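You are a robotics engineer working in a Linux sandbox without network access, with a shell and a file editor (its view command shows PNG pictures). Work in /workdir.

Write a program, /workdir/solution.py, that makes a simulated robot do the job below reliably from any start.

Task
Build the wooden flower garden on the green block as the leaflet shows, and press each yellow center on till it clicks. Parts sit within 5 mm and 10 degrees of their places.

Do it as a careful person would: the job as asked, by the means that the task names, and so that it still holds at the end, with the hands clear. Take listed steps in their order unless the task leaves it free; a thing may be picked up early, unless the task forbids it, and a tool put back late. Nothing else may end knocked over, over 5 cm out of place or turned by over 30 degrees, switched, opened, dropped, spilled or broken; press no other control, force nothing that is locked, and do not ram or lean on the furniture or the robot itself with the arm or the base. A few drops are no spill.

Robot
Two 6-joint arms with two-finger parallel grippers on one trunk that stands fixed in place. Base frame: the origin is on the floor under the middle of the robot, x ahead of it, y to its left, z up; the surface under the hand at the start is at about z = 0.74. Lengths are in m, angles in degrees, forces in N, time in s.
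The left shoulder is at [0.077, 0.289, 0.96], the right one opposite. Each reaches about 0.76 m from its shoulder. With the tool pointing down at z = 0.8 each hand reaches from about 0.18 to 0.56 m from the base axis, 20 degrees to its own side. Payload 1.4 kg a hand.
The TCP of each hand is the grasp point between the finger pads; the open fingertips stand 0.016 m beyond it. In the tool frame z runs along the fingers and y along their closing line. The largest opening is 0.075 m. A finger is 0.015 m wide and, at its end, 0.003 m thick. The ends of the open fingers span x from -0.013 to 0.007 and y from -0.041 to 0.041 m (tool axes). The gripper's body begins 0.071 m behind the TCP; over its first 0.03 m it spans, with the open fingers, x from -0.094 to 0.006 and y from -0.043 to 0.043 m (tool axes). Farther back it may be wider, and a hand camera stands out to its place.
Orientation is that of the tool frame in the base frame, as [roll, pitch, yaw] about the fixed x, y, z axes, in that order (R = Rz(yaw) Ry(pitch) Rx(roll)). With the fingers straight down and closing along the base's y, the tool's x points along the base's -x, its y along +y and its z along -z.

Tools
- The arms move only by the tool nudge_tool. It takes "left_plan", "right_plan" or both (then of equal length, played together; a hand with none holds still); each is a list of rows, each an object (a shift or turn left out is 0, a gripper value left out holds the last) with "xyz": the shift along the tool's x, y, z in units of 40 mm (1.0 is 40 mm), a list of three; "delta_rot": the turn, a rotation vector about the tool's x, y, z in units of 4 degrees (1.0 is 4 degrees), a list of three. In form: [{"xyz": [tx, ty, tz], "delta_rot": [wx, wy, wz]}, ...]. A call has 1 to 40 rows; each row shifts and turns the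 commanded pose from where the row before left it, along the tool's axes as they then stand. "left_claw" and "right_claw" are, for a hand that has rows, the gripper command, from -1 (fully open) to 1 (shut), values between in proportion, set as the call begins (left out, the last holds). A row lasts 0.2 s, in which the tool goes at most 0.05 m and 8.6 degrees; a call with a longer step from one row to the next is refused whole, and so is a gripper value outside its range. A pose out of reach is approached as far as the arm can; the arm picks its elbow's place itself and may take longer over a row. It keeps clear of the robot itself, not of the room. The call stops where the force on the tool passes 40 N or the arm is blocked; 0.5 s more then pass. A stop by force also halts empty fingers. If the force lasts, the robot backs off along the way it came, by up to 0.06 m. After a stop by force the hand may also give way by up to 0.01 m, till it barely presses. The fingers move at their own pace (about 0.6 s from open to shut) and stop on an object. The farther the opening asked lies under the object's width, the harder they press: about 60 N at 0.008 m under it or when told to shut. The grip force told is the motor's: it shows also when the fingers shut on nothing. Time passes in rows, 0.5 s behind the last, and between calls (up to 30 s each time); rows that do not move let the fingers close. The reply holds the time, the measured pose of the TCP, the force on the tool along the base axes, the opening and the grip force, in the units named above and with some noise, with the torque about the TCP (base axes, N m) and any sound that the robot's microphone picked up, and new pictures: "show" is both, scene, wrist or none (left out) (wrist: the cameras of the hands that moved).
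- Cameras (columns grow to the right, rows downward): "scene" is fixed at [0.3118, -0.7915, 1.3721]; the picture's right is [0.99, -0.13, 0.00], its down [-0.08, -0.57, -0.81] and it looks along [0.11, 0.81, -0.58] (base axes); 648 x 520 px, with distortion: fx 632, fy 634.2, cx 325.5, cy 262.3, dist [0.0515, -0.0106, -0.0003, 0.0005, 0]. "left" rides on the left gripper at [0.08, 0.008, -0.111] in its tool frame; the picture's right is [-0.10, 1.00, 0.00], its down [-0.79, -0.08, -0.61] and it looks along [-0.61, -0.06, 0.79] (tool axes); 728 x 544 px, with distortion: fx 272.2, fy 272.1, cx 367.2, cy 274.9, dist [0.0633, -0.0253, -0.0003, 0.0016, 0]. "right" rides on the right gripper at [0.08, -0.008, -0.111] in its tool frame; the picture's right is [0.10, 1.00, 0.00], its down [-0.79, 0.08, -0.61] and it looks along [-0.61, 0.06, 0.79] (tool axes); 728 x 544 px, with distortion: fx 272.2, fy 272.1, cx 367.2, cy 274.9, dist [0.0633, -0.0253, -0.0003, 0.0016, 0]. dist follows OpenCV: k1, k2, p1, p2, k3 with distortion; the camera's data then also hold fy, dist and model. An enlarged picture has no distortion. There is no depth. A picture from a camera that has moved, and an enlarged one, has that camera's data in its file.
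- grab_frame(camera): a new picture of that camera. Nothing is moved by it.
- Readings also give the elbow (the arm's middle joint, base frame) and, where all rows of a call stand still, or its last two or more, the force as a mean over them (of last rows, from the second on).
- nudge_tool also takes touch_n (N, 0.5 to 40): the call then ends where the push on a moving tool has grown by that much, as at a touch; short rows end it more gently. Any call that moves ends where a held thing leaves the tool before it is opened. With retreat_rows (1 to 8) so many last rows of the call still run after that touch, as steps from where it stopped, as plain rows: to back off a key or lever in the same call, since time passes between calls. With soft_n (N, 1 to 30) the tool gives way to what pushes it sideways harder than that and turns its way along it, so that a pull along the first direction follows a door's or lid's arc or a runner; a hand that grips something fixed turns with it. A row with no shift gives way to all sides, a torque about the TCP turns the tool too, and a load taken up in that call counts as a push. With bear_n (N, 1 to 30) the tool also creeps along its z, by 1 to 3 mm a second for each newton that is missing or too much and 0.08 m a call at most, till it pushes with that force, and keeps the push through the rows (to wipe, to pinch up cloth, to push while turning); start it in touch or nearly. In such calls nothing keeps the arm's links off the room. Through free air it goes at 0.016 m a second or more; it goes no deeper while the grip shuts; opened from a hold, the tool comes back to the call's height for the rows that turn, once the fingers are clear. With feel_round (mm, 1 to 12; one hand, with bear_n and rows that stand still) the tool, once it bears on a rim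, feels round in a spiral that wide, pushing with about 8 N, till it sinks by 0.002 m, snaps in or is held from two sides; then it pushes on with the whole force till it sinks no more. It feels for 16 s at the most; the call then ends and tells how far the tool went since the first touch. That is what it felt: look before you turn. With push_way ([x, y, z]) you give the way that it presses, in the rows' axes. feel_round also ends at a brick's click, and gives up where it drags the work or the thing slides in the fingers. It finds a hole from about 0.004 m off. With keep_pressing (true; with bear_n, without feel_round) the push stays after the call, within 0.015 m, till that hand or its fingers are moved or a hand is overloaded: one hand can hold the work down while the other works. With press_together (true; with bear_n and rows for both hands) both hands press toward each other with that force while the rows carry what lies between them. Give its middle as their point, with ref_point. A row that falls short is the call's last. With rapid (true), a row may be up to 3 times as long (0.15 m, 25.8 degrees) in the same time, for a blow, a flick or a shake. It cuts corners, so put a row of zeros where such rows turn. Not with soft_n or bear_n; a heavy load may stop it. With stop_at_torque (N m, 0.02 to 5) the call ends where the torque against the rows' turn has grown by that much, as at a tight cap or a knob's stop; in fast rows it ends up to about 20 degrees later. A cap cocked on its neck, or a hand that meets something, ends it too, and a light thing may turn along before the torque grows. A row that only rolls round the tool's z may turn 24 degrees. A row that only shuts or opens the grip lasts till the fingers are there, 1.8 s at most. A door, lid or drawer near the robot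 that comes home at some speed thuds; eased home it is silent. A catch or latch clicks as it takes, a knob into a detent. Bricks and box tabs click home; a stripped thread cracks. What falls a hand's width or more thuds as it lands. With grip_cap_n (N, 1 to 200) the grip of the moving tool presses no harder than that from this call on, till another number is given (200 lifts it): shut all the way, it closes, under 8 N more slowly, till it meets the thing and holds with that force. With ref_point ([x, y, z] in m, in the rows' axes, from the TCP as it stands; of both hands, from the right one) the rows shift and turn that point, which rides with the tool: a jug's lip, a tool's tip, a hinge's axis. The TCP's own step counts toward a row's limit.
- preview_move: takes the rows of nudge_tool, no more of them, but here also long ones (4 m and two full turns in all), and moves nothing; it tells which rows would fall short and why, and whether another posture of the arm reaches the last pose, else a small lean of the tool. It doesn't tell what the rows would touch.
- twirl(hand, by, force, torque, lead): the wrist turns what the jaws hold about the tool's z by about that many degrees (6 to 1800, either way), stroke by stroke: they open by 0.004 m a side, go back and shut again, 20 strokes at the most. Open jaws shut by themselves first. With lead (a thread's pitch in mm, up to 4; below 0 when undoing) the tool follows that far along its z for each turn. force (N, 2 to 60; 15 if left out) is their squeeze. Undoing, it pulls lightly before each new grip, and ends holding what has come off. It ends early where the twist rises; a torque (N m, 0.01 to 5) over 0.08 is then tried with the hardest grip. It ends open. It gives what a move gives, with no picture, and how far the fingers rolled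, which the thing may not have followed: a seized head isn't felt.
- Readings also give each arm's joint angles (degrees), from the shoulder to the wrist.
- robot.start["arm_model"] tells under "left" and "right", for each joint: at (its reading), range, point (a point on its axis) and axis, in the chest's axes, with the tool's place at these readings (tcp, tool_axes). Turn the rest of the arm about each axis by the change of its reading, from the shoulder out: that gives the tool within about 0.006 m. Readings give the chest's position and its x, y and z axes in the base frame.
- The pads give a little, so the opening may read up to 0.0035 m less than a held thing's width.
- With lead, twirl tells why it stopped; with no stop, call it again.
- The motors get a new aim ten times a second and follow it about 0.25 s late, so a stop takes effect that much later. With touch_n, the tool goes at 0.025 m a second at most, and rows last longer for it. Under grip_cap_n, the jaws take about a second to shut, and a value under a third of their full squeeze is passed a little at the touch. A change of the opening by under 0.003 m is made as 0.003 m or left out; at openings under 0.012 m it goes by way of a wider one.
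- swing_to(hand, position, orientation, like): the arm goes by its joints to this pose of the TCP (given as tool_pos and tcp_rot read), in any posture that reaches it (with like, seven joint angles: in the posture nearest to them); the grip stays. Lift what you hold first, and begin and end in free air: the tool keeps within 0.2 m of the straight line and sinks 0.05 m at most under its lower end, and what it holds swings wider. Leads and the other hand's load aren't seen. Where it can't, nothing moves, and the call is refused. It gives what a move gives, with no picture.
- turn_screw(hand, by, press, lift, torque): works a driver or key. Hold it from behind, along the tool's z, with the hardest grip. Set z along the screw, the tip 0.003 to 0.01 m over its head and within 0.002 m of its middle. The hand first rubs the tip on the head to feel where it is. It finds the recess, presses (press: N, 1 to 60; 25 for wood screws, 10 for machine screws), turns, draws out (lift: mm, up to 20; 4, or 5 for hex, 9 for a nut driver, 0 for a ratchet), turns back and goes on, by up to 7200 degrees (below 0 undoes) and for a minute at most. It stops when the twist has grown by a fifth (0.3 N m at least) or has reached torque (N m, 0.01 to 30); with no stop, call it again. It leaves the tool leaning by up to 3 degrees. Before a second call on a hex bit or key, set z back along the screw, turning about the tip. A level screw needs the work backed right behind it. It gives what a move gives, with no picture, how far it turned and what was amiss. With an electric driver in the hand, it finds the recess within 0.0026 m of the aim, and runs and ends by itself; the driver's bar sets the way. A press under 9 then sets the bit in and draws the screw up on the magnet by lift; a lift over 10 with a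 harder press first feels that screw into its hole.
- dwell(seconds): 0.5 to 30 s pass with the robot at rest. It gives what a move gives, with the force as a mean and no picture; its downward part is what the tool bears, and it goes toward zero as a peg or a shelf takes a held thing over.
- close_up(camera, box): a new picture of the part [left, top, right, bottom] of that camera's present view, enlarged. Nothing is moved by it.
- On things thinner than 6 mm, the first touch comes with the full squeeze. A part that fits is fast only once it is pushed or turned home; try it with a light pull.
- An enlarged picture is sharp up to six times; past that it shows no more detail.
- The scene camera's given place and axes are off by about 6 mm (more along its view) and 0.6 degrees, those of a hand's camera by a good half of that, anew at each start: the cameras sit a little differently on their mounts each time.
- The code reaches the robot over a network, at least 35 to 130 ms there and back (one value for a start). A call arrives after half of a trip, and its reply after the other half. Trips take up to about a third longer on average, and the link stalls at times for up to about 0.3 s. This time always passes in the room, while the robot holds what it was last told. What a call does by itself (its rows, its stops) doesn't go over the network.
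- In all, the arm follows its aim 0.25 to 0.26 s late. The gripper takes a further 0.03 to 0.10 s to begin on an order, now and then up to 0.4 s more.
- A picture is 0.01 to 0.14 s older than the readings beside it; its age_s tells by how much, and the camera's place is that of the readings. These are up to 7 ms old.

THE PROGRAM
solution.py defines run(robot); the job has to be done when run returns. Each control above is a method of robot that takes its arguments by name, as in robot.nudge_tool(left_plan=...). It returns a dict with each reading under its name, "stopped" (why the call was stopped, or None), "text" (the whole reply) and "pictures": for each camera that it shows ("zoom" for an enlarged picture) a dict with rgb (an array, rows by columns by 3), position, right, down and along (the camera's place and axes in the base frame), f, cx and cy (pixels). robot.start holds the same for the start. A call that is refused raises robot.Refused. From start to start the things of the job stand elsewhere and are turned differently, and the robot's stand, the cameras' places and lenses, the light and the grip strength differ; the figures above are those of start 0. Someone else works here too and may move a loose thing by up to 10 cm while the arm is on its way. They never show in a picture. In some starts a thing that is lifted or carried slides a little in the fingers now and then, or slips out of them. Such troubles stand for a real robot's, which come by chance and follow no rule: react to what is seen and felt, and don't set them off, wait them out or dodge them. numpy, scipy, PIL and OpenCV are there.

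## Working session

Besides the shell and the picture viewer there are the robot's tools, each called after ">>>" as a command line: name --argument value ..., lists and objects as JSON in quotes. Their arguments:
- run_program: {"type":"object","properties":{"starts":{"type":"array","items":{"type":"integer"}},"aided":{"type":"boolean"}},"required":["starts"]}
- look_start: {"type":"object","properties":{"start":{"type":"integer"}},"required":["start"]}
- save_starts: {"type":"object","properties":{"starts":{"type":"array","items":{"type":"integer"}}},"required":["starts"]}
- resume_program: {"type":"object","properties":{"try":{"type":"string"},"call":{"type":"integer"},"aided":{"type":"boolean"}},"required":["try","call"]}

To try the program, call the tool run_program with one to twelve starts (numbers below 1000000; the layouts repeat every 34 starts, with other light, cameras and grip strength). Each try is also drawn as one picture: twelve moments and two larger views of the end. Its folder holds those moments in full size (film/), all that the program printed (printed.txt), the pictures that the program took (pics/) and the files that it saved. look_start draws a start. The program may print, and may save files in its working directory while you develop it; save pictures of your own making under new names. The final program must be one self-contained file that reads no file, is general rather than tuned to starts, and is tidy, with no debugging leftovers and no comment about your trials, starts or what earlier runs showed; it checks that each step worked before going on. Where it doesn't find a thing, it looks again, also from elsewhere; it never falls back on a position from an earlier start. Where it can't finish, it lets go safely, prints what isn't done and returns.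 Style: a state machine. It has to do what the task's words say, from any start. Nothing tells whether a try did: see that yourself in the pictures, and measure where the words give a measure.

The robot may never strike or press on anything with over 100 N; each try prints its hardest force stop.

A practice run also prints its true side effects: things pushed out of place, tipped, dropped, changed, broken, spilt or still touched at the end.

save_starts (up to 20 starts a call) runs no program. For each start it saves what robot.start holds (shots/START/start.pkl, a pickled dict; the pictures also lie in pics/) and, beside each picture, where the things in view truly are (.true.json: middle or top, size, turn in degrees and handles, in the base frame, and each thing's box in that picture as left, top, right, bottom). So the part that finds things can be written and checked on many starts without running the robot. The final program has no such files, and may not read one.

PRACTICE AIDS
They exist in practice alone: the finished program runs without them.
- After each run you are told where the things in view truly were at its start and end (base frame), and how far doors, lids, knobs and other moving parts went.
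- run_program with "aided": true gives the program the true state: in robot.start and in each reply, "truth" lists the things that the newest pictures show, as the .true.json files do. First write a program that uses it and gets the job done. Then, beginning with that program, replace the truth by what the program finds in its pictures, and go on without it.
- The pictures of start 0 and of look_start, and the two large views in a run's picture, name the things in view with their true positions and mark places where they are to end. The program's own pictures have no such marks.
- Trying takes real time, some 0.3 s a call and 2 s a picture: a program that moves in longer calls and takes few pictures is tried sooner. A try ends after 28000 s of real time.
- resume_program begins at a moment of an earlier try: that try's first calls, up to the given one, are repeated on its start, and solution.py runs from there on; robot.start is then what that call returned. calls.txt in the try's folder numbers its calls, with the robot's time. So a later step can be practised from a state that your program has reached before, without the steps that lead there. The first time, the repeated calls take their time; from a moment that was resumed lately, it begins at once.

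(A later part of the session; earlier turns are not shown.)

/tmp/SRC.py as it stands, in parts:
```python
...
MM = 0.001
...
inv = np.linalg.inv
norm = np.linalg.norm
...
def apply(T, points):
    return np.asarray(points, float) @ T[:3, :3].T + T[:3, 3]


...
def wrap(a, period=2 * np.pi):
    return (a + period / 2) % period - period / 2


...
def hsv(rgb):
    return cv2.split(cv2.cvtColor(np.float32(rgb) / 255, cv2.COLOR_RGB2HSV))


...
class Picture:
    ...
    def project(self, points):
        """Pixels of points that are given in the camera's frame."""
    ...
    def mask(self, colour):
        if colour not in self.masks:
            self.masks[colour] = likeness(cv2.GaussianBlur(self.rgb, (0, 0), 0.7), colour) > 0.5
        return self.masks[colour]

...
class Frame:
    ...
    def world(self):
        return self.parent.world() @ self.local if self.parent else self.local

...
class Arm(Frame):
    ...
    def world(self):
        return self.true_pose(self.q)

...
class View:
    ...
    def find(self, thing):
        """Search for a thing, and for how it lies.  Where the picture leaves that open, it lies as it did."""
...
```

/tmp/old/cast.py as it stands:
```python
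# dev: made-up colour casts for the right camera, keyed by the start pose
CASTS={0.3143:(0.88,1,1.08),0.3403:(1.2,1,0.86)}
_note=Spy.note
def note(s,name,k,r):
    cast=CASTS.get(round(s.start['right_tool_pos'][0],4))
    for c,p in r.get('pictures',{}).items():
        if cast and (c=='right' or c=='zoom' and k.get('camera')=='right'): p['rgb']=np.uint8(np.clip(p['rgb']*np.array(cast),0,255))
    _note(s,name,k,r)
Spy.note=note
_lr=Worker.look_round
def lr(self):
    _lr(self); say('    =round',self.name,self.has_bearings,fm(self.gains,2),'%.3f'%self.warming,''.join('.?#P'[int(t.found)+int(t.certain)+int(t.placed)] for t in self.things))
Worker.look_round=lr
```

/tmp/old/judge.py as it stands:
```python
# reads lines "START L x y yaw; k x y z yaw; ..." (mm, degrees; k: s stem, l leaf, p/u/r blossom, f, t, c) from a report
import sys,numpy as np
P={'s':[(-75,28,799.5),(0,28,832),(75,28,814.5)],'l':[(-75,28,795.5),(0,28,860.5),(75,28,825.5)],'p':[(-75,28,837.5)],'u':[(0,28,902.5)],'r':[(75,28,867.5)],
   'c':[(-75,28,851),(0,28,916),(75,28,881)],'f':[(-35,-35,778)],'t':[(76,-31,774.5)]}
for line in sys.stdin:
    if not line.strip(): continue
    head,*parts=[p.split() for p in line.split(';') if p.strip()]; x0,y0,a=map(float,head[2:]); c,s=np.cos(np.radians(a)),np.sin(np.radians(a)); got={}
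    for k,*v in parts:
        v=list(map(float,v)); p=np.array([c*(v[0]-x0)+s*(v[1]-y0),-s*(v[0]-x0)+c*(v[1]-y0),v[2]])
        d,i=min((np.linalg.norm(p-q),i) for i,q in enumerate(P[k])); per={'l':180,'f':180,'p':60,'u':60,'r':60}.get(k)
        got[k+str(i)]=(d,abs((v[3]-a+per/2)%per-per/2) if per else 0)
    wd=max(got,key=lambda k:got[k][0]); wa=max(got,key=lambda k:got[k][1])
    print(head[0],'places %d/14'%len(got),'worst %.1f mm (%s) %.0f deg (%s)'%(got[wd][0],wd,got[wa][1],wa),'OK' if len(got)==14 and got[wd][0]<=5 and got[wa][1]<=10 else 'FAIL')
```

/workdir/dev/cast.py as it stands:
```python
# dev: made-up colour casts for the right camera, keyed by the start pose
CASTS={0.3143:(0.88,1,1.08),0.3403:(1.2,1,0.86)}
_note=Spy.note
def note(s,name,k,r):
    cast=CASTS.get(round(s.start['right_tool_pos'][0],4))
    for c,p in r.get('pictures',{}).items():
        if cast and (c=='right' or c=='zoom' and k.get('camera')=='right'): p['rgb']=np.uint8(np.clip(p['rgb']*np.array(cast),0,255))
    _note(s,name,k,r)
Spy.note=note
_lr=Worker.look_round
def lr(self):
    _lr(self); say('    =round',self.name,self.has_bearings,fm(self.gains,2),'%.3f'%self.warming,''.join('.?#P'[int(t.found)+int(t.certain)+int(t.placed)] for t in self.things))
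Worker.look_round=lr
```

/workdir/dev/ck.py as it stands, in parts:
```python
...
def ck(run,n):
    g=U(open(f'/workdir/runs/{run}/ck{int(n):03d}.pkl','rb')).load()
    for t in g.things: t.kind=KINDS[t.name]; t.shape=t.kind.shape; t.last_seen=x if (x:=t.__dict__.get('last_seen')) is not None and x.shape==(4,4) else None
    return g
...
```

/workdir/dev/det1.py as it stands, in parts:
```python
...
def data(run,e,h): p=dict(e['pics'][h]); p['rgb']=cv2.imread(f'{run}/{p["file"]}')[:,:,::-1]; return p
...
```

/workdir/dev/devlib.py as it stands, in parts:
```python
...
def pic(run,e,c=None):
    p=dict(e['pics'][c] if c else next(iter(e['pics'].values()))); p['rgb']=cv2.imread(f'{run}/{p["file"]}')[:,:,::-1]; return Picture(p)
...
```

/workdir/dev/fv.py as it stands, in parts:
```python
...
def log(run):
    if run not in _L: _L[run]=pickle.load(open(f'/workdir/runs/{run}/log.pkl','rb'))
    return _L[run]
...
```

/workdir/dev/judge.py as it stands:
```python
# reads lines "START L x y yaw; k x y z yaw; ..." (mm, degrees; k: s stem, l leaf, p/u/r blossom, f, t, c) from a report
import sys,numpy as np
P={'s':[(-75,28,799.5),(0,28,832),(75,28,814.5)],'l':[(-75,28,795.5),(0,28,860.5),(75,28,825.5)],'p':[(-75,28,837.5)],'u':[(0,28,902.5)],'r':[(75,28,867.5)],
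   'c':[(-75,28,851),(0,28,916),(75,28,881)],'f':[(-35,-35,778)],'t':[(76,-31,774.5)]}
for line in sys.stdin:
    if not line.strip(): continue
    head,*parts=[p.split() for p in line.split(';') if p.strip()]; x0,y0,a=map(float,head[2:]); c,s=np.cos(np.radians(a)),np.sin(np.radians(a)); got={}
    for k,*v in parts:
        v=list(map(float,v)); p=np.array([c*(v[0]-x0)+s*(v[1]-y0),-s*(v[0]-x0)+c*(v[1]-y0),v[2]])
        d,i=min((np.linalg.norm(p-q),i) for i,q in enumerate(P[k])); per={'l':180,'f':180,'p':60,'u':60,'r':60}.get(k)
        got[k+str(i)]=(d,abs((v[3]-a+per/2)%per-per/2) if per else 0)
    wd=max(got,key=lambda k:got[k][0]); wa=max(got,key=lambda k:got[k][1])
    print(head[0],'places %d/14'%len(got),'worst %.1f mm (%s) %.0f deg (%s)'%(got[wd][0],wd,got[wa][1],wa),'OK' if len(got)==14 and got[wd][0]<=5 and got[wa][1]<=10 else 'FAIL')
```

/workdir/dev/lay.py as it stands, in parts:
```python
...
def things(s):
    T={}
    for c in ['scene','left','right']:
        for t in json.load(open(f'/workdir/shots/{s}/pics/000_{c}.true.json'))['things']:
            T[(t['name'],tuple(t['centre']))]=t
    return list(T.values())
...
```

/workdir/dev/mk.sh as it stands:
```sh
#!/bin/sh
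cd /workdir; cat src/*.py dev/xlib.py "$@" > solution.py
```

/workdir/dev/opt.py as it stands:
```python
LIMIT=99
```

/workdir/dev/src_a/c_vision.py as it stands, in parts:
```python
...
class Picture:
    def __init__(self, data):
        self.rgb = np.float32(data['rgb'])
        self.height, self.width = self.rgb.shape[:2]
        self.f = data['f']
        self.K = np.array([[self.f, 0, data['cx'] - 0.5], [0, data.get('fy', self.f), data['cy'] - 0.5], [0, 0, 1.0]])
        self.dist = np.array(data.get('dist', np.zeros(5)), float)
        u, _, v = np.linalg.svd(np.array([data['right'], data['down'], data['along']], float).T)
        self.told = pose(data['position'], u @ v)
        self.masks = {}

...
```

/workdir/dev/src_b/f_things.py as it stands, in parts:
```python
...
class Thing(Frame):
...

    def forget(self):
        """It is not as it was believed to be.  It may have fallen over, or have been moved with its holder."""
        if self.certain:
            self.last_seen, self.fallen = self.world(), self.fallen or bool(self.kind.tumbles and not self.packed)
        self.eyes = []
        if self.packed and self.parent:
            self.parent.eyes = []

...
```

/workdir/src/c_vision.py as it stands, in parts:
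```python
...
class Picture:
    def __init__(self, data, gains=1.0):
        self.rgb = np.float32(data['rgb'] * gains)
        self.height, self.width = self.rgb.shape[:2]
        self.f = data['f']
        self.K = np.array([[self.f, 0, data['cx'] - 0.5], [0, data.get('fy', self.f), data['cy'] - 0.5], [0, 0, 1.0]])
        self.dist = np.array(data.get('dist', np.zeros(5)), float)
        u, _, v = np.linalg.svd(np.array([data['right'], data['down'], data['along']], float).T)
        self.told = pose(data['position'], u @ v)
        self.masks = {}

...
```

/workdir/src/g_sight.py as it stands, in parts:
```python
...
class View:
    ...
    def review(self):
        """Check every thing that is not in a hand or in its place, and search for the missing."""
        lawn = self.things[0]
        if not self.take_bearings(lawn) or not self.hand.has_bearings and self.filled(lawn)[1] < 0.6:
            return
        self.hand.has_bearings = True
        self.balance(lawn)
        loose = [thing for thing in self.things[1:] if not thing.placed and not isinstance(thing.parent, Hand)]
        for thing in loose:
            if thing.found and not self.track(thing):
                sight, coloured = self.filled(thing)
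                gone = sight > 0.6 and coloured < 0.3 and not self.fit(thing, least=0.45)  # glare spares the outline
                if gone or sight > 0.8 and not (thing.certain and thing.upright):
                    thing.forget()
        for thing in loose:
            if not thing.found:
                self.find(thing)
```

View /workdir/dev/t1.png

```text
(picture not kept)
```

```bash
cd /workdir && export OMP_NUM_THREADS=1 && cat dev/ck.py | head -20; ls runs/052_start1026/ck*.pkl | head -3; grep -n "def spots" -A22 src/h_plan.py; cat > dev/cs6.py <<'E'
from fv import *
from ck import *
E
grep -n "last_seen" src/*.py
```

```text
from devlib import *
import types,io
class Spy: 
    def __setstate__(s,d): pass
class U(pickle.Unpickler):
    def find_class(s,m,n):
        return globals()[n] if n in globals() and m.split('.')[0] not in('numpy','scipy','builtins','collections','copyreg','functools') else super().find_class(m,n)
def ck(run,n):
    g=U(open(f'/workdir/runs/{run}/ck{int(n):03d}.pkl','rb')).load()
    for t in g.things: t.kind=KINDS[t.name]; t.shape=t.kind.shape; t.last_seen=x if (x:=t.__dict__.get('last_seen')) is not None and x.shape==(4,4) else None
    return g
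def hs(h): return 'None' if h is None or h.hand is None else '%s %s lean %.0f cost %.1f%s'%(h.part.name,h.hand.name,h.grip.lean/DEG,h.cost,'' if h.spot is None else ' RELAY %s'%(h.spot[:2,3]*1000).round())
runs/052_start1026/ck017.pkl
runs/052_start1026/ck042.pkl
runs/052_start1026/ck067.pkl
234:def spots(part, things, rest):
235-    """Poses for a part to rest at on the table, clear of the things but amid them, the most central and roomy first."""
236-    found = [thing for thing in things if thing.found]
237-    hull = ConvexHull(np.vstack([apply(thing.world(), thing.shape.corners)[:, :2] for thing in found]))
238-    others = cKDTree(np.vstack([thing.cloud()[:, :2] for thing in things if thing is not part]))
239-    grid = SEARCH_GRID[::10, :440:10].reshape(-1, 3)[:, :2]
240-    inside = -(grid @ hull.equations[:, :2].T + hull.equations[:, 2]).max(1)
241-    room = others.query(grid)[0] - min(part.shape.radius, 0.035)
242-    cost = norm(grid - [0.36, -0.04], axis=1) - 3 * np.minimum(room, 0.045) - 3 * np.minimum(inside, 0.02)
243-    places = [grid[k] for k in np.argsort(cost) if room[k] > 0.015 and inside[k] > 0][:14]
244-    for place, yaw in itertools.product(places, np.arange(0, 360 / rest.symmetry, 22.5) * DEG):
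245-        T = pose([*place, 0], rot_z(yaw)) @ rest.T
246-        if others.query(apply(T, part.shape.cloud)[:, :2])[0].min() > 0.015:
247-            yield T
248-
249-
250-def suits(T, part, way):
251-    """Whether a grip keeps the hand off the table when the part lies at T."""
252-    corners = apply(way.grip.T, finger_shape(round(way.grip.wide / MM), True).corners)
253-    return way.cost < NEVER and any(apply(same, corners)[:, 2].min() > TABLE for same in equal_poses(part, T))
254-
255-
256-def settled(T):
src/f_things.py:88:        self.last_seen = None  # while it is missing, it is sought near this pose, which is kept clear
src/f_things.py:110:            self.last_seen, self.fallen = self.world(), self.fallen or bool(self.kind.tumbles and not self.packed)
src/f_things.py:117:        self.eyes, self.last_seen, self.placed, self.packed, self.fallen = [], None, False, False, True
src/f_things.py:140:        T = self.world() if self.found else self.last_seen
src/g_sight.py:184:        last, finds = thing.world() if thing.found else thing.last_seen, []
src/j_machine.py:259:            elif thing.last_seen is not None:
src/j_machine.py:260:                thing.lay(thing.last_seen)
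```

```bash
cd /workdir && export OMP_NUM_THREADS=1 && rm -f dev/t1.png && cat > dev/cs6.py <<'E'
from fv import *
from ck import *
g=ck('052_start1026',17)
for t in g.things[6:9]: print(t.name,t.found,t.world()[:3,3]*1000,None if t.last_seen is None else t.last_seen[:3,3]*1000)
run='052_start1026'; L=log(run)
for n in (2,3,4,5,6,8,9):
    e=L[n]; cam=next(iter(e['pics'])); P=pic('/workdir/runs/'+run,e)
    gain=np.array([.78,1,1.32]) if cam=='right' else np.array([.96,1,1.04]); rgb=np.float32(P.rgb*gain)
    c=P.project(apply(inv(P.told),np.array([[.448,.195,.749]])))[0]
    x,y=np.int32(np.clip(c,[60,45],[668,499])); cr=np.ascontiguousarray(rgb[y-45:y+45,x-60:x+60]); h,s,v=hsv(cr); h=wrap(h,360); m=(h<-5)&(h>-90)&(s>.25)
    if m.sum()>30: print(n,cam,m.sum(),'pink shows hue',np.percentile(h[m],[10,50,90]),'raw',np.median(P.rgb[y-45:y+45,x-60:x+60][m],0))
E
python3 dev/cs6.py
```

```text
pink blossom True [ 446.37  202.21  739.74] None
purple blossom False [ 446.32  202.05  739.97] [ 445.55  202.84  740.01]
red blossom True [ 456.36 -114.49  739.81] None
2 right 731 pink shows hue [-83.77 -79.11 -18.48] raw [ 255.00  149.00  168.00]
3 right 708 pink shows hue [-88.86 -85.26 -10.82] raw [ 255.00  156.00  173.00]
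4 right 401 pink shows hue [-76.77 -19.11  -7.13] raw [ 243.00  101.00   89.00]
6 right 1305 pink shows hue [-85.76 -82.13 -18.41] raw [ 255.00  153.00  171.00]
8 left 797 pink shows hue [-35.56 -34.48 -21.46] raw [ 254.00  153.00  198.00]
9 left 2333 pink shows hue [-38.39 -37.31 -26.25] raw [ 255.00  155.00  202.00]
```

```bash
cd /workdir && export OMP_NUM_THREADS=1 && PYTHONPATH=. python3 - <<'E'
from dev.ed import *
sub(C,'''        self.rgb = np.float32(data['rgb'] * gains)
''','''        rgb = np.float32(data['rgb'])
        self.rgb = rgb * np.maximum(np.float32(gains), (rgb - 225) / 30)  # a channel at its limit is not turned down
''')
sub(G,'''        for thing in loose:
            if not thing.found:
                self.find(thing)
''','''        for thing in loose:
            if not thing.found:
                if any(other.found and thing.mistaken_for(other) for other in loose):
                    thing.last_seen = None
                self.find(thing)
''')
sub(F,'''    def forget(self):''','''    def mistaken_for(self, other):
        """Whether another thing lies just where this one was thought to be last seen."""
        return self.last_seen is not None and norm((other.world() - self.last_seen)[:3, 3]) < 8 * MM

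    def forget(self):''')
E
awk 'length>120' src/*.py; python3 - <<'E'
import sys; sys.path.insert(0,'dev')
from fv import *
run='052_start1026'; L=log(run)
for n in (2,3,4,6):
    e=L[n]; p=dict(e['pics']['right']); p['rgb']=cv2.imread(f'/workdir/runs/{run}/{p["file"]}')[:,:,::-1]; P=Picture(p,np.array([.78,1,1.32]))
    c=P.project(apply(inv(P.told),np.array([[.448,.195,.749]])))[0]; x,y=np.int32(np.clip(c,[60,45],[668,499]))
    print(n,P.rgb.dtype,'pink',P.mask('pink')[y-45:y+45,x-60:x+60].sum(),'purple',P.mask('purple')[y-45:y+45,x-60:x+60].sum())
print(np.abs(Picture(p).rgb-p['rgb']).max())
E
sh dev/mk.sh dev/trace.py dev/opt.py dev/cast.py
```

```text
2 float32 pink 852 purple 17
3 float32 pink 576 purple 362
4 float32 pink 583 purple 358
6 float32 pink 1378 purple 45
0.0
```

>>> run_program --starts '[1026]' --aided true

```text
start 1026: the program ran to its end; ended at 913 s after 521 calls; force stops 0; side effects: none; picture: runs/053_start1026/film.png
truly, at the start (base frame, m): lawn block middle [0.324, -0.187, 0.753], turned 105.0 degrees; short stem middle [0.403, -0.426, 0.797], turned -176.0 degrees; leaf pair middle [0.327, 0.067, 0.744], turned 145.0 degrees; pink blossom middle [0.448, 0.195, 0.744], turned 94.0 degrees; long stem middle [0.453, -0.423, 0.83], turned -176.0 degrees; leaf pair middle [0.533, 0.049, 0.744], turned 32.0 degrees; purple blossom middle [0.406, -0.013, 0.744], turned -164.0 degrees; middling stem middle [0.353, -0.429, 0.812], turned -176.0 degrees; leaf pair middle [0.542, -0.152, 0.744], turned -20.0 degrees; red blossom middle [0.457, -0.12, 0.744], turned -7.0 degrees; picket fence middle [0.375, -0.384, 0.776], turned -176.0 degrees; wooden toadstool middle [0.452, -0.268, 0.766], turned 38.0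 degrees; flower center middle [0.369, 0.199, 0.748], turned 67.0 degrees; flower center middle [0.458, 0.065, 0.748], turned 17.0 degrees; flower center middle [0.496, -0.06, 0.748], turned 168.0 degrees; worn pad middle [0.3, 0.295, 0.744], turned 180.0 degrees
truly, at the end (base frame, m): lawn block middle [0.323, -0.187, 0.753], turned 105.0 degrees; short stem middle [0.316, -0.266, 0.799], turned -134.0 degrees; leaf pair middle [0.316, -0.266, 0.795], turned 105.0 degrees; pink blossom middle [0.316, -0.266, 0.837], turned -75.0 degrees; long stem middle [0.297, -0.194, 0.832], turned -134.0 degrees; leaf pair middle [0.297, -0.195, 0.86], turned -75.0 degrees; purple blossom middle [0.297, -0.195, 0.902], turned -135.0 degrees; middling stem middle [0.277, -0.122, 0.814], turned -134.0 degrees; leaf pair middle [0.276, -0.121, 0.825], turned -75.0 degrees; red blossom middle [0.277, -0.122, 0.867], turned -15.0 degrees; picket fence middle [0.366, -0.212, 0.778], turned 105.0 degrees; wooden toadstool middle [0.333, -0.105, 0.774], turned 83.0 degrees; flower center middle [0.277, -0.122, 0.881], turned 31.0 degrees; flower center middle [0.297, -0.195, 0.916], turned -89.0 degrees; flower center middle [0.316, -0.266, 0.851], turned 50.0 degrees; new pad middle [0.32, 0.39, 0.744], turned 180.0 degrees
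```

```bash
cd /workdir && cat src/*.py > solution.py; r=$(ls -d runs/05*_start1026 | tail -1); echo $r; grep '=round' $r/trace.txt | head -12; grep -E '^(RECOVER|SEARCH|BACK_OUT|PUT_AWAY|CRASH)' $r/trace.txt | cut -c1-100
```

```text
runs/053_start1026
    =round right True [0.78 1.00 1.32] 0.000 ?.....???.??.???
    =round right True [0.78 1.00 1.32] 0.000 #?.#####?.##.?##
    =round right True [0.78 1.00 1.32] 0.000 #########.##.?##
    =round right True [0.78 1.00 1.32] 0.000 #########?##?###
    =round right True [0.78 1.00 1.32] 0.000 ################
    =round left True [1.00 1.00 1.00] -0.027 ################
    =round left True [1.00 1.00 1.00] -0.040 ################
    =round left True [1.00 1.00 1.00] -0.040 ################
BACK_OUT @258 t431
```

```bash
cd /workdir && cat src/*.py > solution.py && cp solution.py dev/final_c.py && md5sum solution.py && grep -nE "truth|pickle|open\(|Spy|CASTS|import " solution.py; awk 'length>120' solution.py | wc -l; diff dev/final_b.py solution.py | grep -c '^[<>]'; head -30 solution.py
```

```text
f69cc36bc2ddf5b8775f9740fd894439  solution.py
8:import collections
9:import functools
10:import itertools
11:import operator
13:import cv2
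14:import numpy as np
15:from scipy.ndimage import gaussian_filter1d
16:from scipy.spatial import ConvexHull, cKDTree
17:from scipy.spatial.transform import Rotation
0
48
"""Builds the wooden flower garden on the green block, as its leaflet shows.

A state machine takes the parts in the leaflet's order.  Every part is found,
gripped, lined up and checked by fitting its known outline to the pictures of
the hand cameras.  The green block doubles as the target that calibrates the
arms.  Lengths are in m and angles in radians; 4 x 4 matrices are poses.
"""
import collections
import functools
import itertools
import operator

import cv2
import numpy as np
from scipy.ndimage import gaussian_filter1d
from scipy.spatial import ConvexHull, cKDTree
from scipy.spatial.transform import Rotation

MM = 0.001
DEG = np.pi / 180
TABLE = 0.74
UP = np.array([0.0, 0.0, 1.0])
COST = operator.itemgetter(0)
inv = np.linalg.inv
norm = np.linalg.norm


# --------------------------------------------------------------------------
# Poses and the arms' kinematics
# --------------------------------------------------------------------------
```

>>> run_program --starts '[423,424,425,426,427,428]'

```text
start 423: the program ran to its end; ended at 832 s after 450 calls; force stops 0; side effects: none; picture: runs/054_start423/film.png
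truly, at the start (base frame, m): lawn block middle [0.288, -0.194, 0.753], turned -90.0 degrees; short stem middle [0.375, -0.397, 0.797], turned 180.0 degrees; leaf pair middle [0.323, 0.033, 0.744], turned 64.0 degrees; pink blossom middle [0.373, 0.157, 0.744], turned 9.0 degrees; long stem middle [0.425, -0.397, 0.83], turned 180.0 degrees; leaf pair middle [0.255, 0.037, 0.744], turned -119.0 degrees; purple blossom middle [0.411, 0.068, 0.744], turned 70.0 degrees; middling stem middle [0.325, -0.397, 0.812], turned 180.0 degrees; leaf pair middle [0.254, -0.462, 0.744], turned -78.0 degrees; red blossom middle [0.4, -0.047, 0.744], turned -63.0 degrees; picket fence middle [0.35, -0.353, 0.776], turned 180.0 degrees; wooden toadstool middle [0.492, -0.199, 0.766], turned -96.0 degrees; flower center middle [0.491, 0.113, 0.748], turned 39.0 degrees; flower center middle [0.224, 0.231, 0.748], turned 59.0 degrees; flower center middle [0.381, -0.174, 0.748], turned 80.0 degrees; stem block middle [0.35, -0.375, 0.752], turned 180.0 degrees
truly, at the end (base frame, m): lawn block middle [0.288, -0.194, 0.753], turned -90.0 degrees; short stem middle [0.315, -0.119, 0.799], turned -123.0 degrees; leaf pair middle [0.314, -0.119, 0.795], turned 88.0 degrees; pink blossom middle [0.315, -0.119, 0.837], turned 28.0 degrees; long stem middle [0.314, -0.194, 0.832], turned -135.0 degrees; leaf pair middle [0.316, -0.269, 0.825], turned -89.0 degrees; purple blossom middle [0.313, -0.194, 0.902], turned 29.0 degrees; middling stem middle [0.316, -0.269, 0.814], turned -149.0 degrees; leaf pair middle [0.313, -0.194, 0.861], turned 90.0 degrees; red blossom middle [0.316, -0.269, 0.867], turned 151.0 degrees; picket fence middle [0.252, -0.159, 0.778], turned -90.0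 degrees; wooden toadstool middle [0.257, -0.27, 0.774], turned 160.0 degrees; flower center middle [0.315, -0.119, 0.851], turned 101.0 degrees; flower center middle [0.313, -0.195, 0.916], turned 101.0 degrees; flower center middle [0.316, -0.269, 0.881], turned 90.0 degrees; new pad middle [0.27, 0.39, 0.744], turned 180.0 degrees

start 424: the program ran to its end; ended at 1013 s after 582 calls; force stops 0; side effects: none; picture: runs/054_start424/film.png
truly, at the start (base frame, m): lawn block middle [0.43, -0.193, 0.753], turned -123.0 degrees; short stem middle [0.475, -0.397, 0.797], turned 180.0 degrees; leaf pair middle [0.474, 0.133, 0.744], turned 39.0 degrees; pink blossom middle [0.387, -0.014, 0.744], turned -80.0 degrees; long stem middle [0.525, -0.397, 0.83], turned 180.0 degrees; leaf pair middle [0.655, 0.103, 0.744], turned -117.0 degrees; purple blossom middle [0.494, 0.047, 0.744], turned -114.0 degrees; middling stem middle [0.425, -0.397, 0.812], turned 180.0 degrees; leaf pair middle [0.598, -0.37, 0.744], turned 85.0 degrees; red blossom middle [0.594, -0.245, 0.744], turned -150.0 degrees; picket fence middle [0.45, -0.353, 0.776], turned 180.0 degrees; wooden toadstool middle [0.52, -0.456, 0.766], turned -165.0 degrees; flower center middle [0.37, 0.118, 0.748], turned 87.0 degrees; flower center middle [0.343, 0.171, 0.748], turned -153.0 degrees; flower center middle [0.538, 0.187, 0.748], turned -159.0 degrees; new pad middle [0.37, 0.39, 0.744], turned 180.0 degrees
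truly, at the end (base frame, m): lawn block middle [0.43, -0.193, 0.753], turned -123.0 degrees; short stem middle [0.495, -0.146, 0.799], turned -135.0 degrees; leaf pair middle [0.413, -0.272, 0.825], turned 57.0 degrees; pink blossom middle [0.495, -0.146, 0.837], turned -123.0 degrees; long stem middle [0.454, -0.209, 0.832], turned -153.0 degrees; leaf pair middle [0.454, -0.209, 0.86], turned 56.0 degrees; purple blossom middle [0.454, -0.209, 0.902], turned -123.0 degrees; middling stem middle [0.413, -0.271, 0.814], turned 178.0 degrees; leaf pair middle [0.495, -0.146, 0.795], turned 57.0 degrees; red blossom middle [0.413, -0.271, 0.867], turned 177.0 degrees; picket fence middle [0.42, -0.145, 0.778], turned -123.0 degrees; wooden toadstool middle [0.363, -0.24, 0.774], turned -92.0 degrees; flower center middle [0.495, -0.146, 0.851], turned 55.0 degrees; flower center middle [0.413, -0.271, 0.881], turned 163.0 degrees; flower center middle [0.454, -0.209, 0.916], turned 146.0 degrees; new pad middle [0.37, 0.39, 0.744], turned 180.0 degrees

start 425: the program ran to its end; ended at 921 s after 522 calls; force stops 0; side effects: none; picture: runs/054_start425/film.png
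truly, at the start (base frame, m): lawn block middle [0.338, -0.1, 0.753], turned -89.0 degrees; short stem middle [0.483, -0.368, 0.797], turned -172.0 degrees; leaf pair middle [0.463, -0.082, 0.744], turned -154.0 degrees; pink blossom middle [0.445, 0.016, 0.744], turned 90.0 degrees; long stem middle [0.532, -0.361, 0.83], turned -172.0 degrees; leaf pair middle [0.35, 0.22, 0.744], turned 93.0 degrees; purple blossom middle [0.504, 0.248, 0.744], turned 8.0 degrees; middling stem middle [0.433, -0.375, 0.812], turned -172.0 degrees; leaf pair middle [0.459, -0.168, 0.744], turned -177.0 degrees; red blossom middle [0.553, -0.157, 0.744], turned 68.0 degrees; picket fence middle [0.452, -0.328, 0.776], turned -172.0 degrees; wooden toadstool middle [0.458, -0.257, 0.766], turned -58.0 degrees; flower center middle [0.419, 0.07, 0.748], turned 168.0 degrees; flower center middle [0.533, 0.143, 0.748], turned -79.0 degrees; flower center middle [0.441, 0.157, 0.748], turned 58.0 degrees; stem block middle [0.455, -0.35, 0.752], turned -172.0 degrees
truly, at the end (base frame, m): lawn block middle [0.338, -0.1, 0.753], turned -89.0 degrees; short stem middle [0.365, -0.025, 0.799], turned -121.0 degrees; leaf pair middle [0.367, -0.174, 0.825], turned -89.0 degrees; pink blossom middle [0.365, -0.024, 0.837], turned 151.0 degrees; long stem middle [0.366, -0.1, 0.832], turned -134.0 degrees; leaf pair middle [0.366, -0.1, 0.86], turned 91.0 degrees; purple blossom middle [0.366, -0.1, 0.902], turned -29.0 degrees; middling stem middle [0.367, -0.174, 0.814], turned -148.0 degrees; leaf pair middle [0.365, -0.025, 0.795], turned 91.0 degrees; red blossom middle [0.366, -0.174, 0.867], turned 31.0 degrees; picket fence middle [0.302, -0.065, 0.778], turned -89.0 degrees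; wooden toadstool middle [0.308, -0.176, 0.774], turned -23.0 degrees; flower center middle [0.365, -0.025, 0.851], turned -165.0 degrees; flower center middle [0.366, -0.1, 0.916], turned -93.0 degrees; flower center middle [0.367, -0.174, 0.881], turned 106.0 degrees; worn pad middle [0.3, 0.345, 0.744], turned 180.0 degrees

start 426: the program ran to its end; ended at 1222 s after 741 calls; force stops 0; side effects: none; picture: runs/054_start426/film.png
truly, at the start (base frame, m): lawn block middle [0.463, -0.16, 0.753], turned -99.0 degrees; short stem middle [0.404, -0.386, 0.797], turned 174.0 degrees; leaf pair middle [0.531, 0.074, 0.744], turned 127.0 degrees; pink blossom middle [0.596, 0.162, 0.744], turned -52.0 degrees; long stem middle [0.454, -0.391, 0.83], turned 174.0 degrees; leaf pair middle [0.474, 0.126, 0.744], turned -79.0 degrees; purple blossom middle [0.452, 0.018, 0.744], turned -142.0 degrees; middling stem middle [0.354, -0.382, 0.812], turned 174.0 degrees; leaf pair middle [0.41, -0.465, 0.744], turned -29.0 degrees; red blossom middle [0.591, -0.142, 0.744], turned 112.0 degrees; picket fence middle [0.383, -0.34, 0.776], turned 174.0 degrees; wooden toadstool middle [0.577, -0.311, 0.766], turned 171.0 degrees; flower center middle [0.311, 0.104, 0.748], turned 22.0 degrees; flower center middle [0.336, -0.141, 0.748], turned -56.0 degrees; flower center middle [0.656, -0.198, 0.748], turned 173.0 degrees; stem block middle [0.381, -0.362, 0.752], turned 174.0 degrees
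truly, at the end (base frame, m): lawn block middle [0.463, -0.16, 0.753], turned -99.0 degrees; short stem middle [0.502, -0.09, 0.799], turned -156.0 degrees; leaf pair middle [0.491, -0.163, 0.86], turned 83.0 degrees; pink blossom middle [0.501, -0.09, 0.837], turned -99.0 degrees; long stem middle [0.491, -0.163, 0.832], turned -155.0 degrees; leaf pair middle [0.48, -0.237, 0.825], turned -99.0 degrees; purple blossom middle [0.491, -0.163, 0.902], turned -159.0 degrees; middling stem middle [0.48, -0.238, 0.814], turned -177.0 degrees; leaf pair middle [0.502, -0.09, 0.795], turned -99.0 degrees; red blossom middle [0.48, -0.237, 0.867], turned 142.0 degrees; picket fence middle [0.433, -0.12, 0.778], turned -99.0 degrees; wooden toadstool middle [0.421, -0.23, 0.774], turned 145.0 degrees; flower center middle [0.502, -0.09, 0.851], turned -68.0 degrees; flower center middle [0.48, -0.237, 0.881], turned -67.0 degrees; flower center middle [0.491, -0.164, 0.916], turned -145.0 degrees; stem block middle [0.382, -0.362, 0.752], turned 174.0 degrees

start 427: the program ran to its end; ended at 925 s after 528 calls; force stops 0; side effects: none; picture: runs/054_start427/film.png
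truly, at the start (base frame, m): lawn block middle [0.306, -0.164, 0.753], turned -108.0 degrees; short stem middle [0.385, -0.389, 0.797], turned 180.0 degrees; leaf pair middle [0.332, 0.013, 0.744], turned 27.0 degrees; pink blossom middle [0.446, 0.049, 0.744], turned -134.0 degrees; long stem middle [0.435, -0.389, 0.83], turned 180.0 degrees; leaf pair middle [0.369, 0.116, 0.744], turned 84.0 degrees; purple blossom middle [0.535, 0.164, 0.744], turned 41.0 degrees; middling stem middle [0.335, -0.389, 0.812], turned 180.0 degrees; leaf pair middle [0.475, -0.209, 0.744], turned -31.0 degrees; red blossom middle [0.486, -0.101, 0.744], turned 138.0 degrees; picket fence middle [0.361, -0.345, 0.776], turned 180.0 degrees; wooden toadstool middle [0.31, -0.455, 0.766], turned -122.0 degrees; flower center middle [0.419, 0.18, 0.748], turned -64.0 degrees; flower center middle [0.263, 0.12, 0.748], turned -49.0 degrees; flower center middle [0.551, -0.148, 0.748], turned -90.0 degrees; stem block middle [0.361, -0.367, 0.752], turned 180.0 degrees
truly, at the end (base frame, m): lawn block middle [0.306, -0.164, 0.753], turned -108.0 degrees; short stem middle [0.356, -0.102, 0.799], turned -121.0 degrees; leaf pair middle [0.309, -0.244, 0.825], turned -108.0 degrees; pink blossom middle [0.355, -0.102, 0.837], turned -108.0 degrees; long stem middle [0.333, -0.173, 0.832], turned 127.0 degrees; leaf pair middle [0.333, -0.172, 0.86], turned -108.0 degrees; purple blossom middle [0.333, -0.173, 0.902], turned -48.0 degrees; middling stem middle [0.31, -0.244, 0.814], turned -169.0 degrees; leaf pair middle [0.356, -0.101, 0.795], turned -108.0 degrees; red blossom middle [0.31, -0.244, 0.867], turned 132.0 degrees; picket fence middle [0.284, -0.12, 0.778],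 turned -108.0 degrees; wooden toadstool middle [0.253, -0.227, 0.774], turned -38.0 degrees; flower center middle [0.333, -0.173, 0.916], turned -142.0 degrees; flower center middle [0.356, -0.102, 0.851], turned -68.0 degrees; flower center middle [0.31, -0.244, 0.881], turned -33.0 degrees; new pad middle [0.27, 0.39, 0.744], turned 180.0 degrees

start 428: the program ran to its end; ended at 964 s after 569 calls; force stops 0; side effects: none; picture: runs/054_start428/film.png
truly, at the start (base frame, m): lawn block middle [0.42, -0.24, 0.753], turned -90.0 degrees; short stem middle [0.499, -0.53, 0.797], turned -174.0 degrees; leaf pair middle [0.597, -0.075, 0.744], turned 98.0 degrees; pink blossom middle [0.418, -0.025, 0.744], turned -34.0 degrees; long stem middle [0.549, -0.525, 0.83], turned -174.0 degrees; leaf pair middle [0.316, -0.055, 0.744], turned -56.0 degrees; purple blossom middle [0.323, 0.053, 0.744], turned -61.0 degrees; middling stem middle [0.45, -0.536, 0.812], turned -174.0 degrees; leaf pair middle [0.42, -0.409, 0.744], turned 127.0 degrees; red blossom middle [0.559, -0.18, 0.744], turned -147.0 degrees; picket fence middle [0.47, -0.489, 0.776], turned -174.0 degrees; wooden toadstool middle [0.556, -0.335, 0.766], turned 71.0 degrees; flower center middle [0.533, 0.045, 0.748], turned 136.0 degrees; flower center middle [0.312, -0.21, 0.748], turned 66.0 degrees; flower center middle [0.643, -0.243, 0.748], turned -154.0 degrees; worn pad middle [0.35, 0.195, 0.744], turned 180.0 degrees
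truly, at the end (base frame, m): lawn block middle [0.42, -0.24, 0.753], turned -90.0 degrees; short stem middle [0.448, -0.165, 0.799], turned -135.0 degrees; leaf pair middle [0.448, -0.24, 0.86], turned 88.0 degrees; pink blossom middle [0.447, -0.165, 0.837], turned -30.0 degrees; long stem middle [0.448, -0.24, 0.832], turned -128.0 degrees; leaf pair middle [0.448, -0.166, 0.795], turned -90.0 degrees; purple blossom middle [0.448, -0.24, 0.902], turned -92.0 degrees; middling stem middle [0.448, -0.315, 0.814], turned -150.0 degrees; leaf pair middle [0.448, -0.316, 0.825], turned 90.0 degrees; red blossom middle [0.448, -0.315, 0.867], turned 90.0 degrees; picket fence middle [0.385, -0.205, 0.778], turned -90.0 degrees; wooden toadstool middle [0.389, -0.316, 0.774], turned 58.0 degrees; flower center middle [0.448, -0.315, 0.881], turned 152.0 degrees; flower center middle [0.448, -0.165, 0.851], turned 29.0 degrees; flower center middle [0.448, -0.24, 0.916], turned -77.0 degrees; new pad middle [0.37, 0.29, 0.744], turned 180.0 degrees
```

```bash
cd /workdir && md5sum solution.py && python3 dev/judge.py <<'E'
423 L 288 -194 -90; s 315 -119 799; l 314 -119 795 88; p 315 -119 837 28; s 314 -194 832; l 316 -269 825 -89; u 313 -194 902 29; s 316 -269 814; l 313 -194 861 90; r 316 -269 867 151; f 252 -159 778 -90; t 257 -270 774; c 315 -119 851; c 313 -195 916; c 316 -269 881
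424 L 430 -193 -123; s 495 -146 799; l 413 -272 825 57; p 495 -146 837 -123; s 454 -209 832; l 454 -209 860 56; u 454 -209 902 -123; s 413 -271 814; l 495 -146 795 57; r 413 -271 867 177; f 420 -145 778 -123; t 363 -240 774; c 495 -146 851; c 413 -271 881; c 454 -209 916
425 L 338 -100 -89; s 365 -25 799; l 367 -174 825 -89; p 365 -24 837 151; s 366 -100 832; l 366 -100 860 91; u 366 -100 902 -29; s 367 -174 814; l 365 -25 795 91; r 366 -174 867 31; f 302 -65 778 -89; t 308 -176 774; c 365 -25 851; c 366 -100 916; c 367 -174 881
426 L 463 -160 -99; s 502 -90 799; l 491 -163 860 83; p 501 -90 837 -99; s 491 -163 832; l 480 -237 825 -99; u 491 -163 902 -159; s 480 -238 814; l 502 -90 795 -99; r 480 -237 867 142; f 433 -120 778 -99; t 421 -230 774; c 502 -90 851; c 480 -237 881; c 491 -164 916
427 L 306 -164 -108; s 356 -102 799; l 309 -244 825 -108; p 355 -102 837 -108; s 333 -173 832; l 333 -172 860 -108; u 333 -173 902 -48; s 310 -244 814; l 356 -101 795 -108; r 310 -244 867 132; f 284 -120 778 -108; t 253 -227 774; c 333 -173 916; c 356 -102 851; c 310 -244 881
428 L 420 -240 -90; s 448 -165 799; l 448 -240 860 88; p 447 -165 837 -30; s 448 -240 832; l 448 -166 795 -90; u 448 -240 902 -92; s 448 -315 814; l 448 -316 825 90; r 448 -315 867 90; f 385 -205 778 -90; t 389 -316 774; c 448 -315 881; c 448 -165 851; c 448 -240 916
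E
for r in runs/054_*; do echo $r calls $(wc -l < $r/calls.txt) swings $(grep -c swing_to $r/calls.txt) printed $(wc -c < $r/printed.txt); done
```

```text
f69cc36bc2ddf5b8775f9740fd894439  solution.py
423 places 14/14 worst 3.2 mm (c1) 2 deg (l0) OK
424 places 14/14 worst 1.1 mm (s0) 1 deg (l1) OK
425 places 14/14 worst 1.5 mm (r0) 0 deg (s0) OK
426 places 14/14 worst 1.9 mm (l2) 2 deg (l1) OK
427 places 14/14 worst 1.2 mm (p0) 0 deg (s0) OK
428 places 14/14 worst 1.1 mm (l0) 2 deg (l1) OK
runs/054_start423 calls 450 swings 0 printed 0
runs/054_start424 calls 582 swings 0 printed 0
runs/054_start425 calls 522 swings 0 printed 0
runs/054_start426 calls 741 swings 0 printed 0
runs/054_start427 calls 528 swings 0 printed 0
runs/054_start428 calls 569 swings 0 printed 0
```

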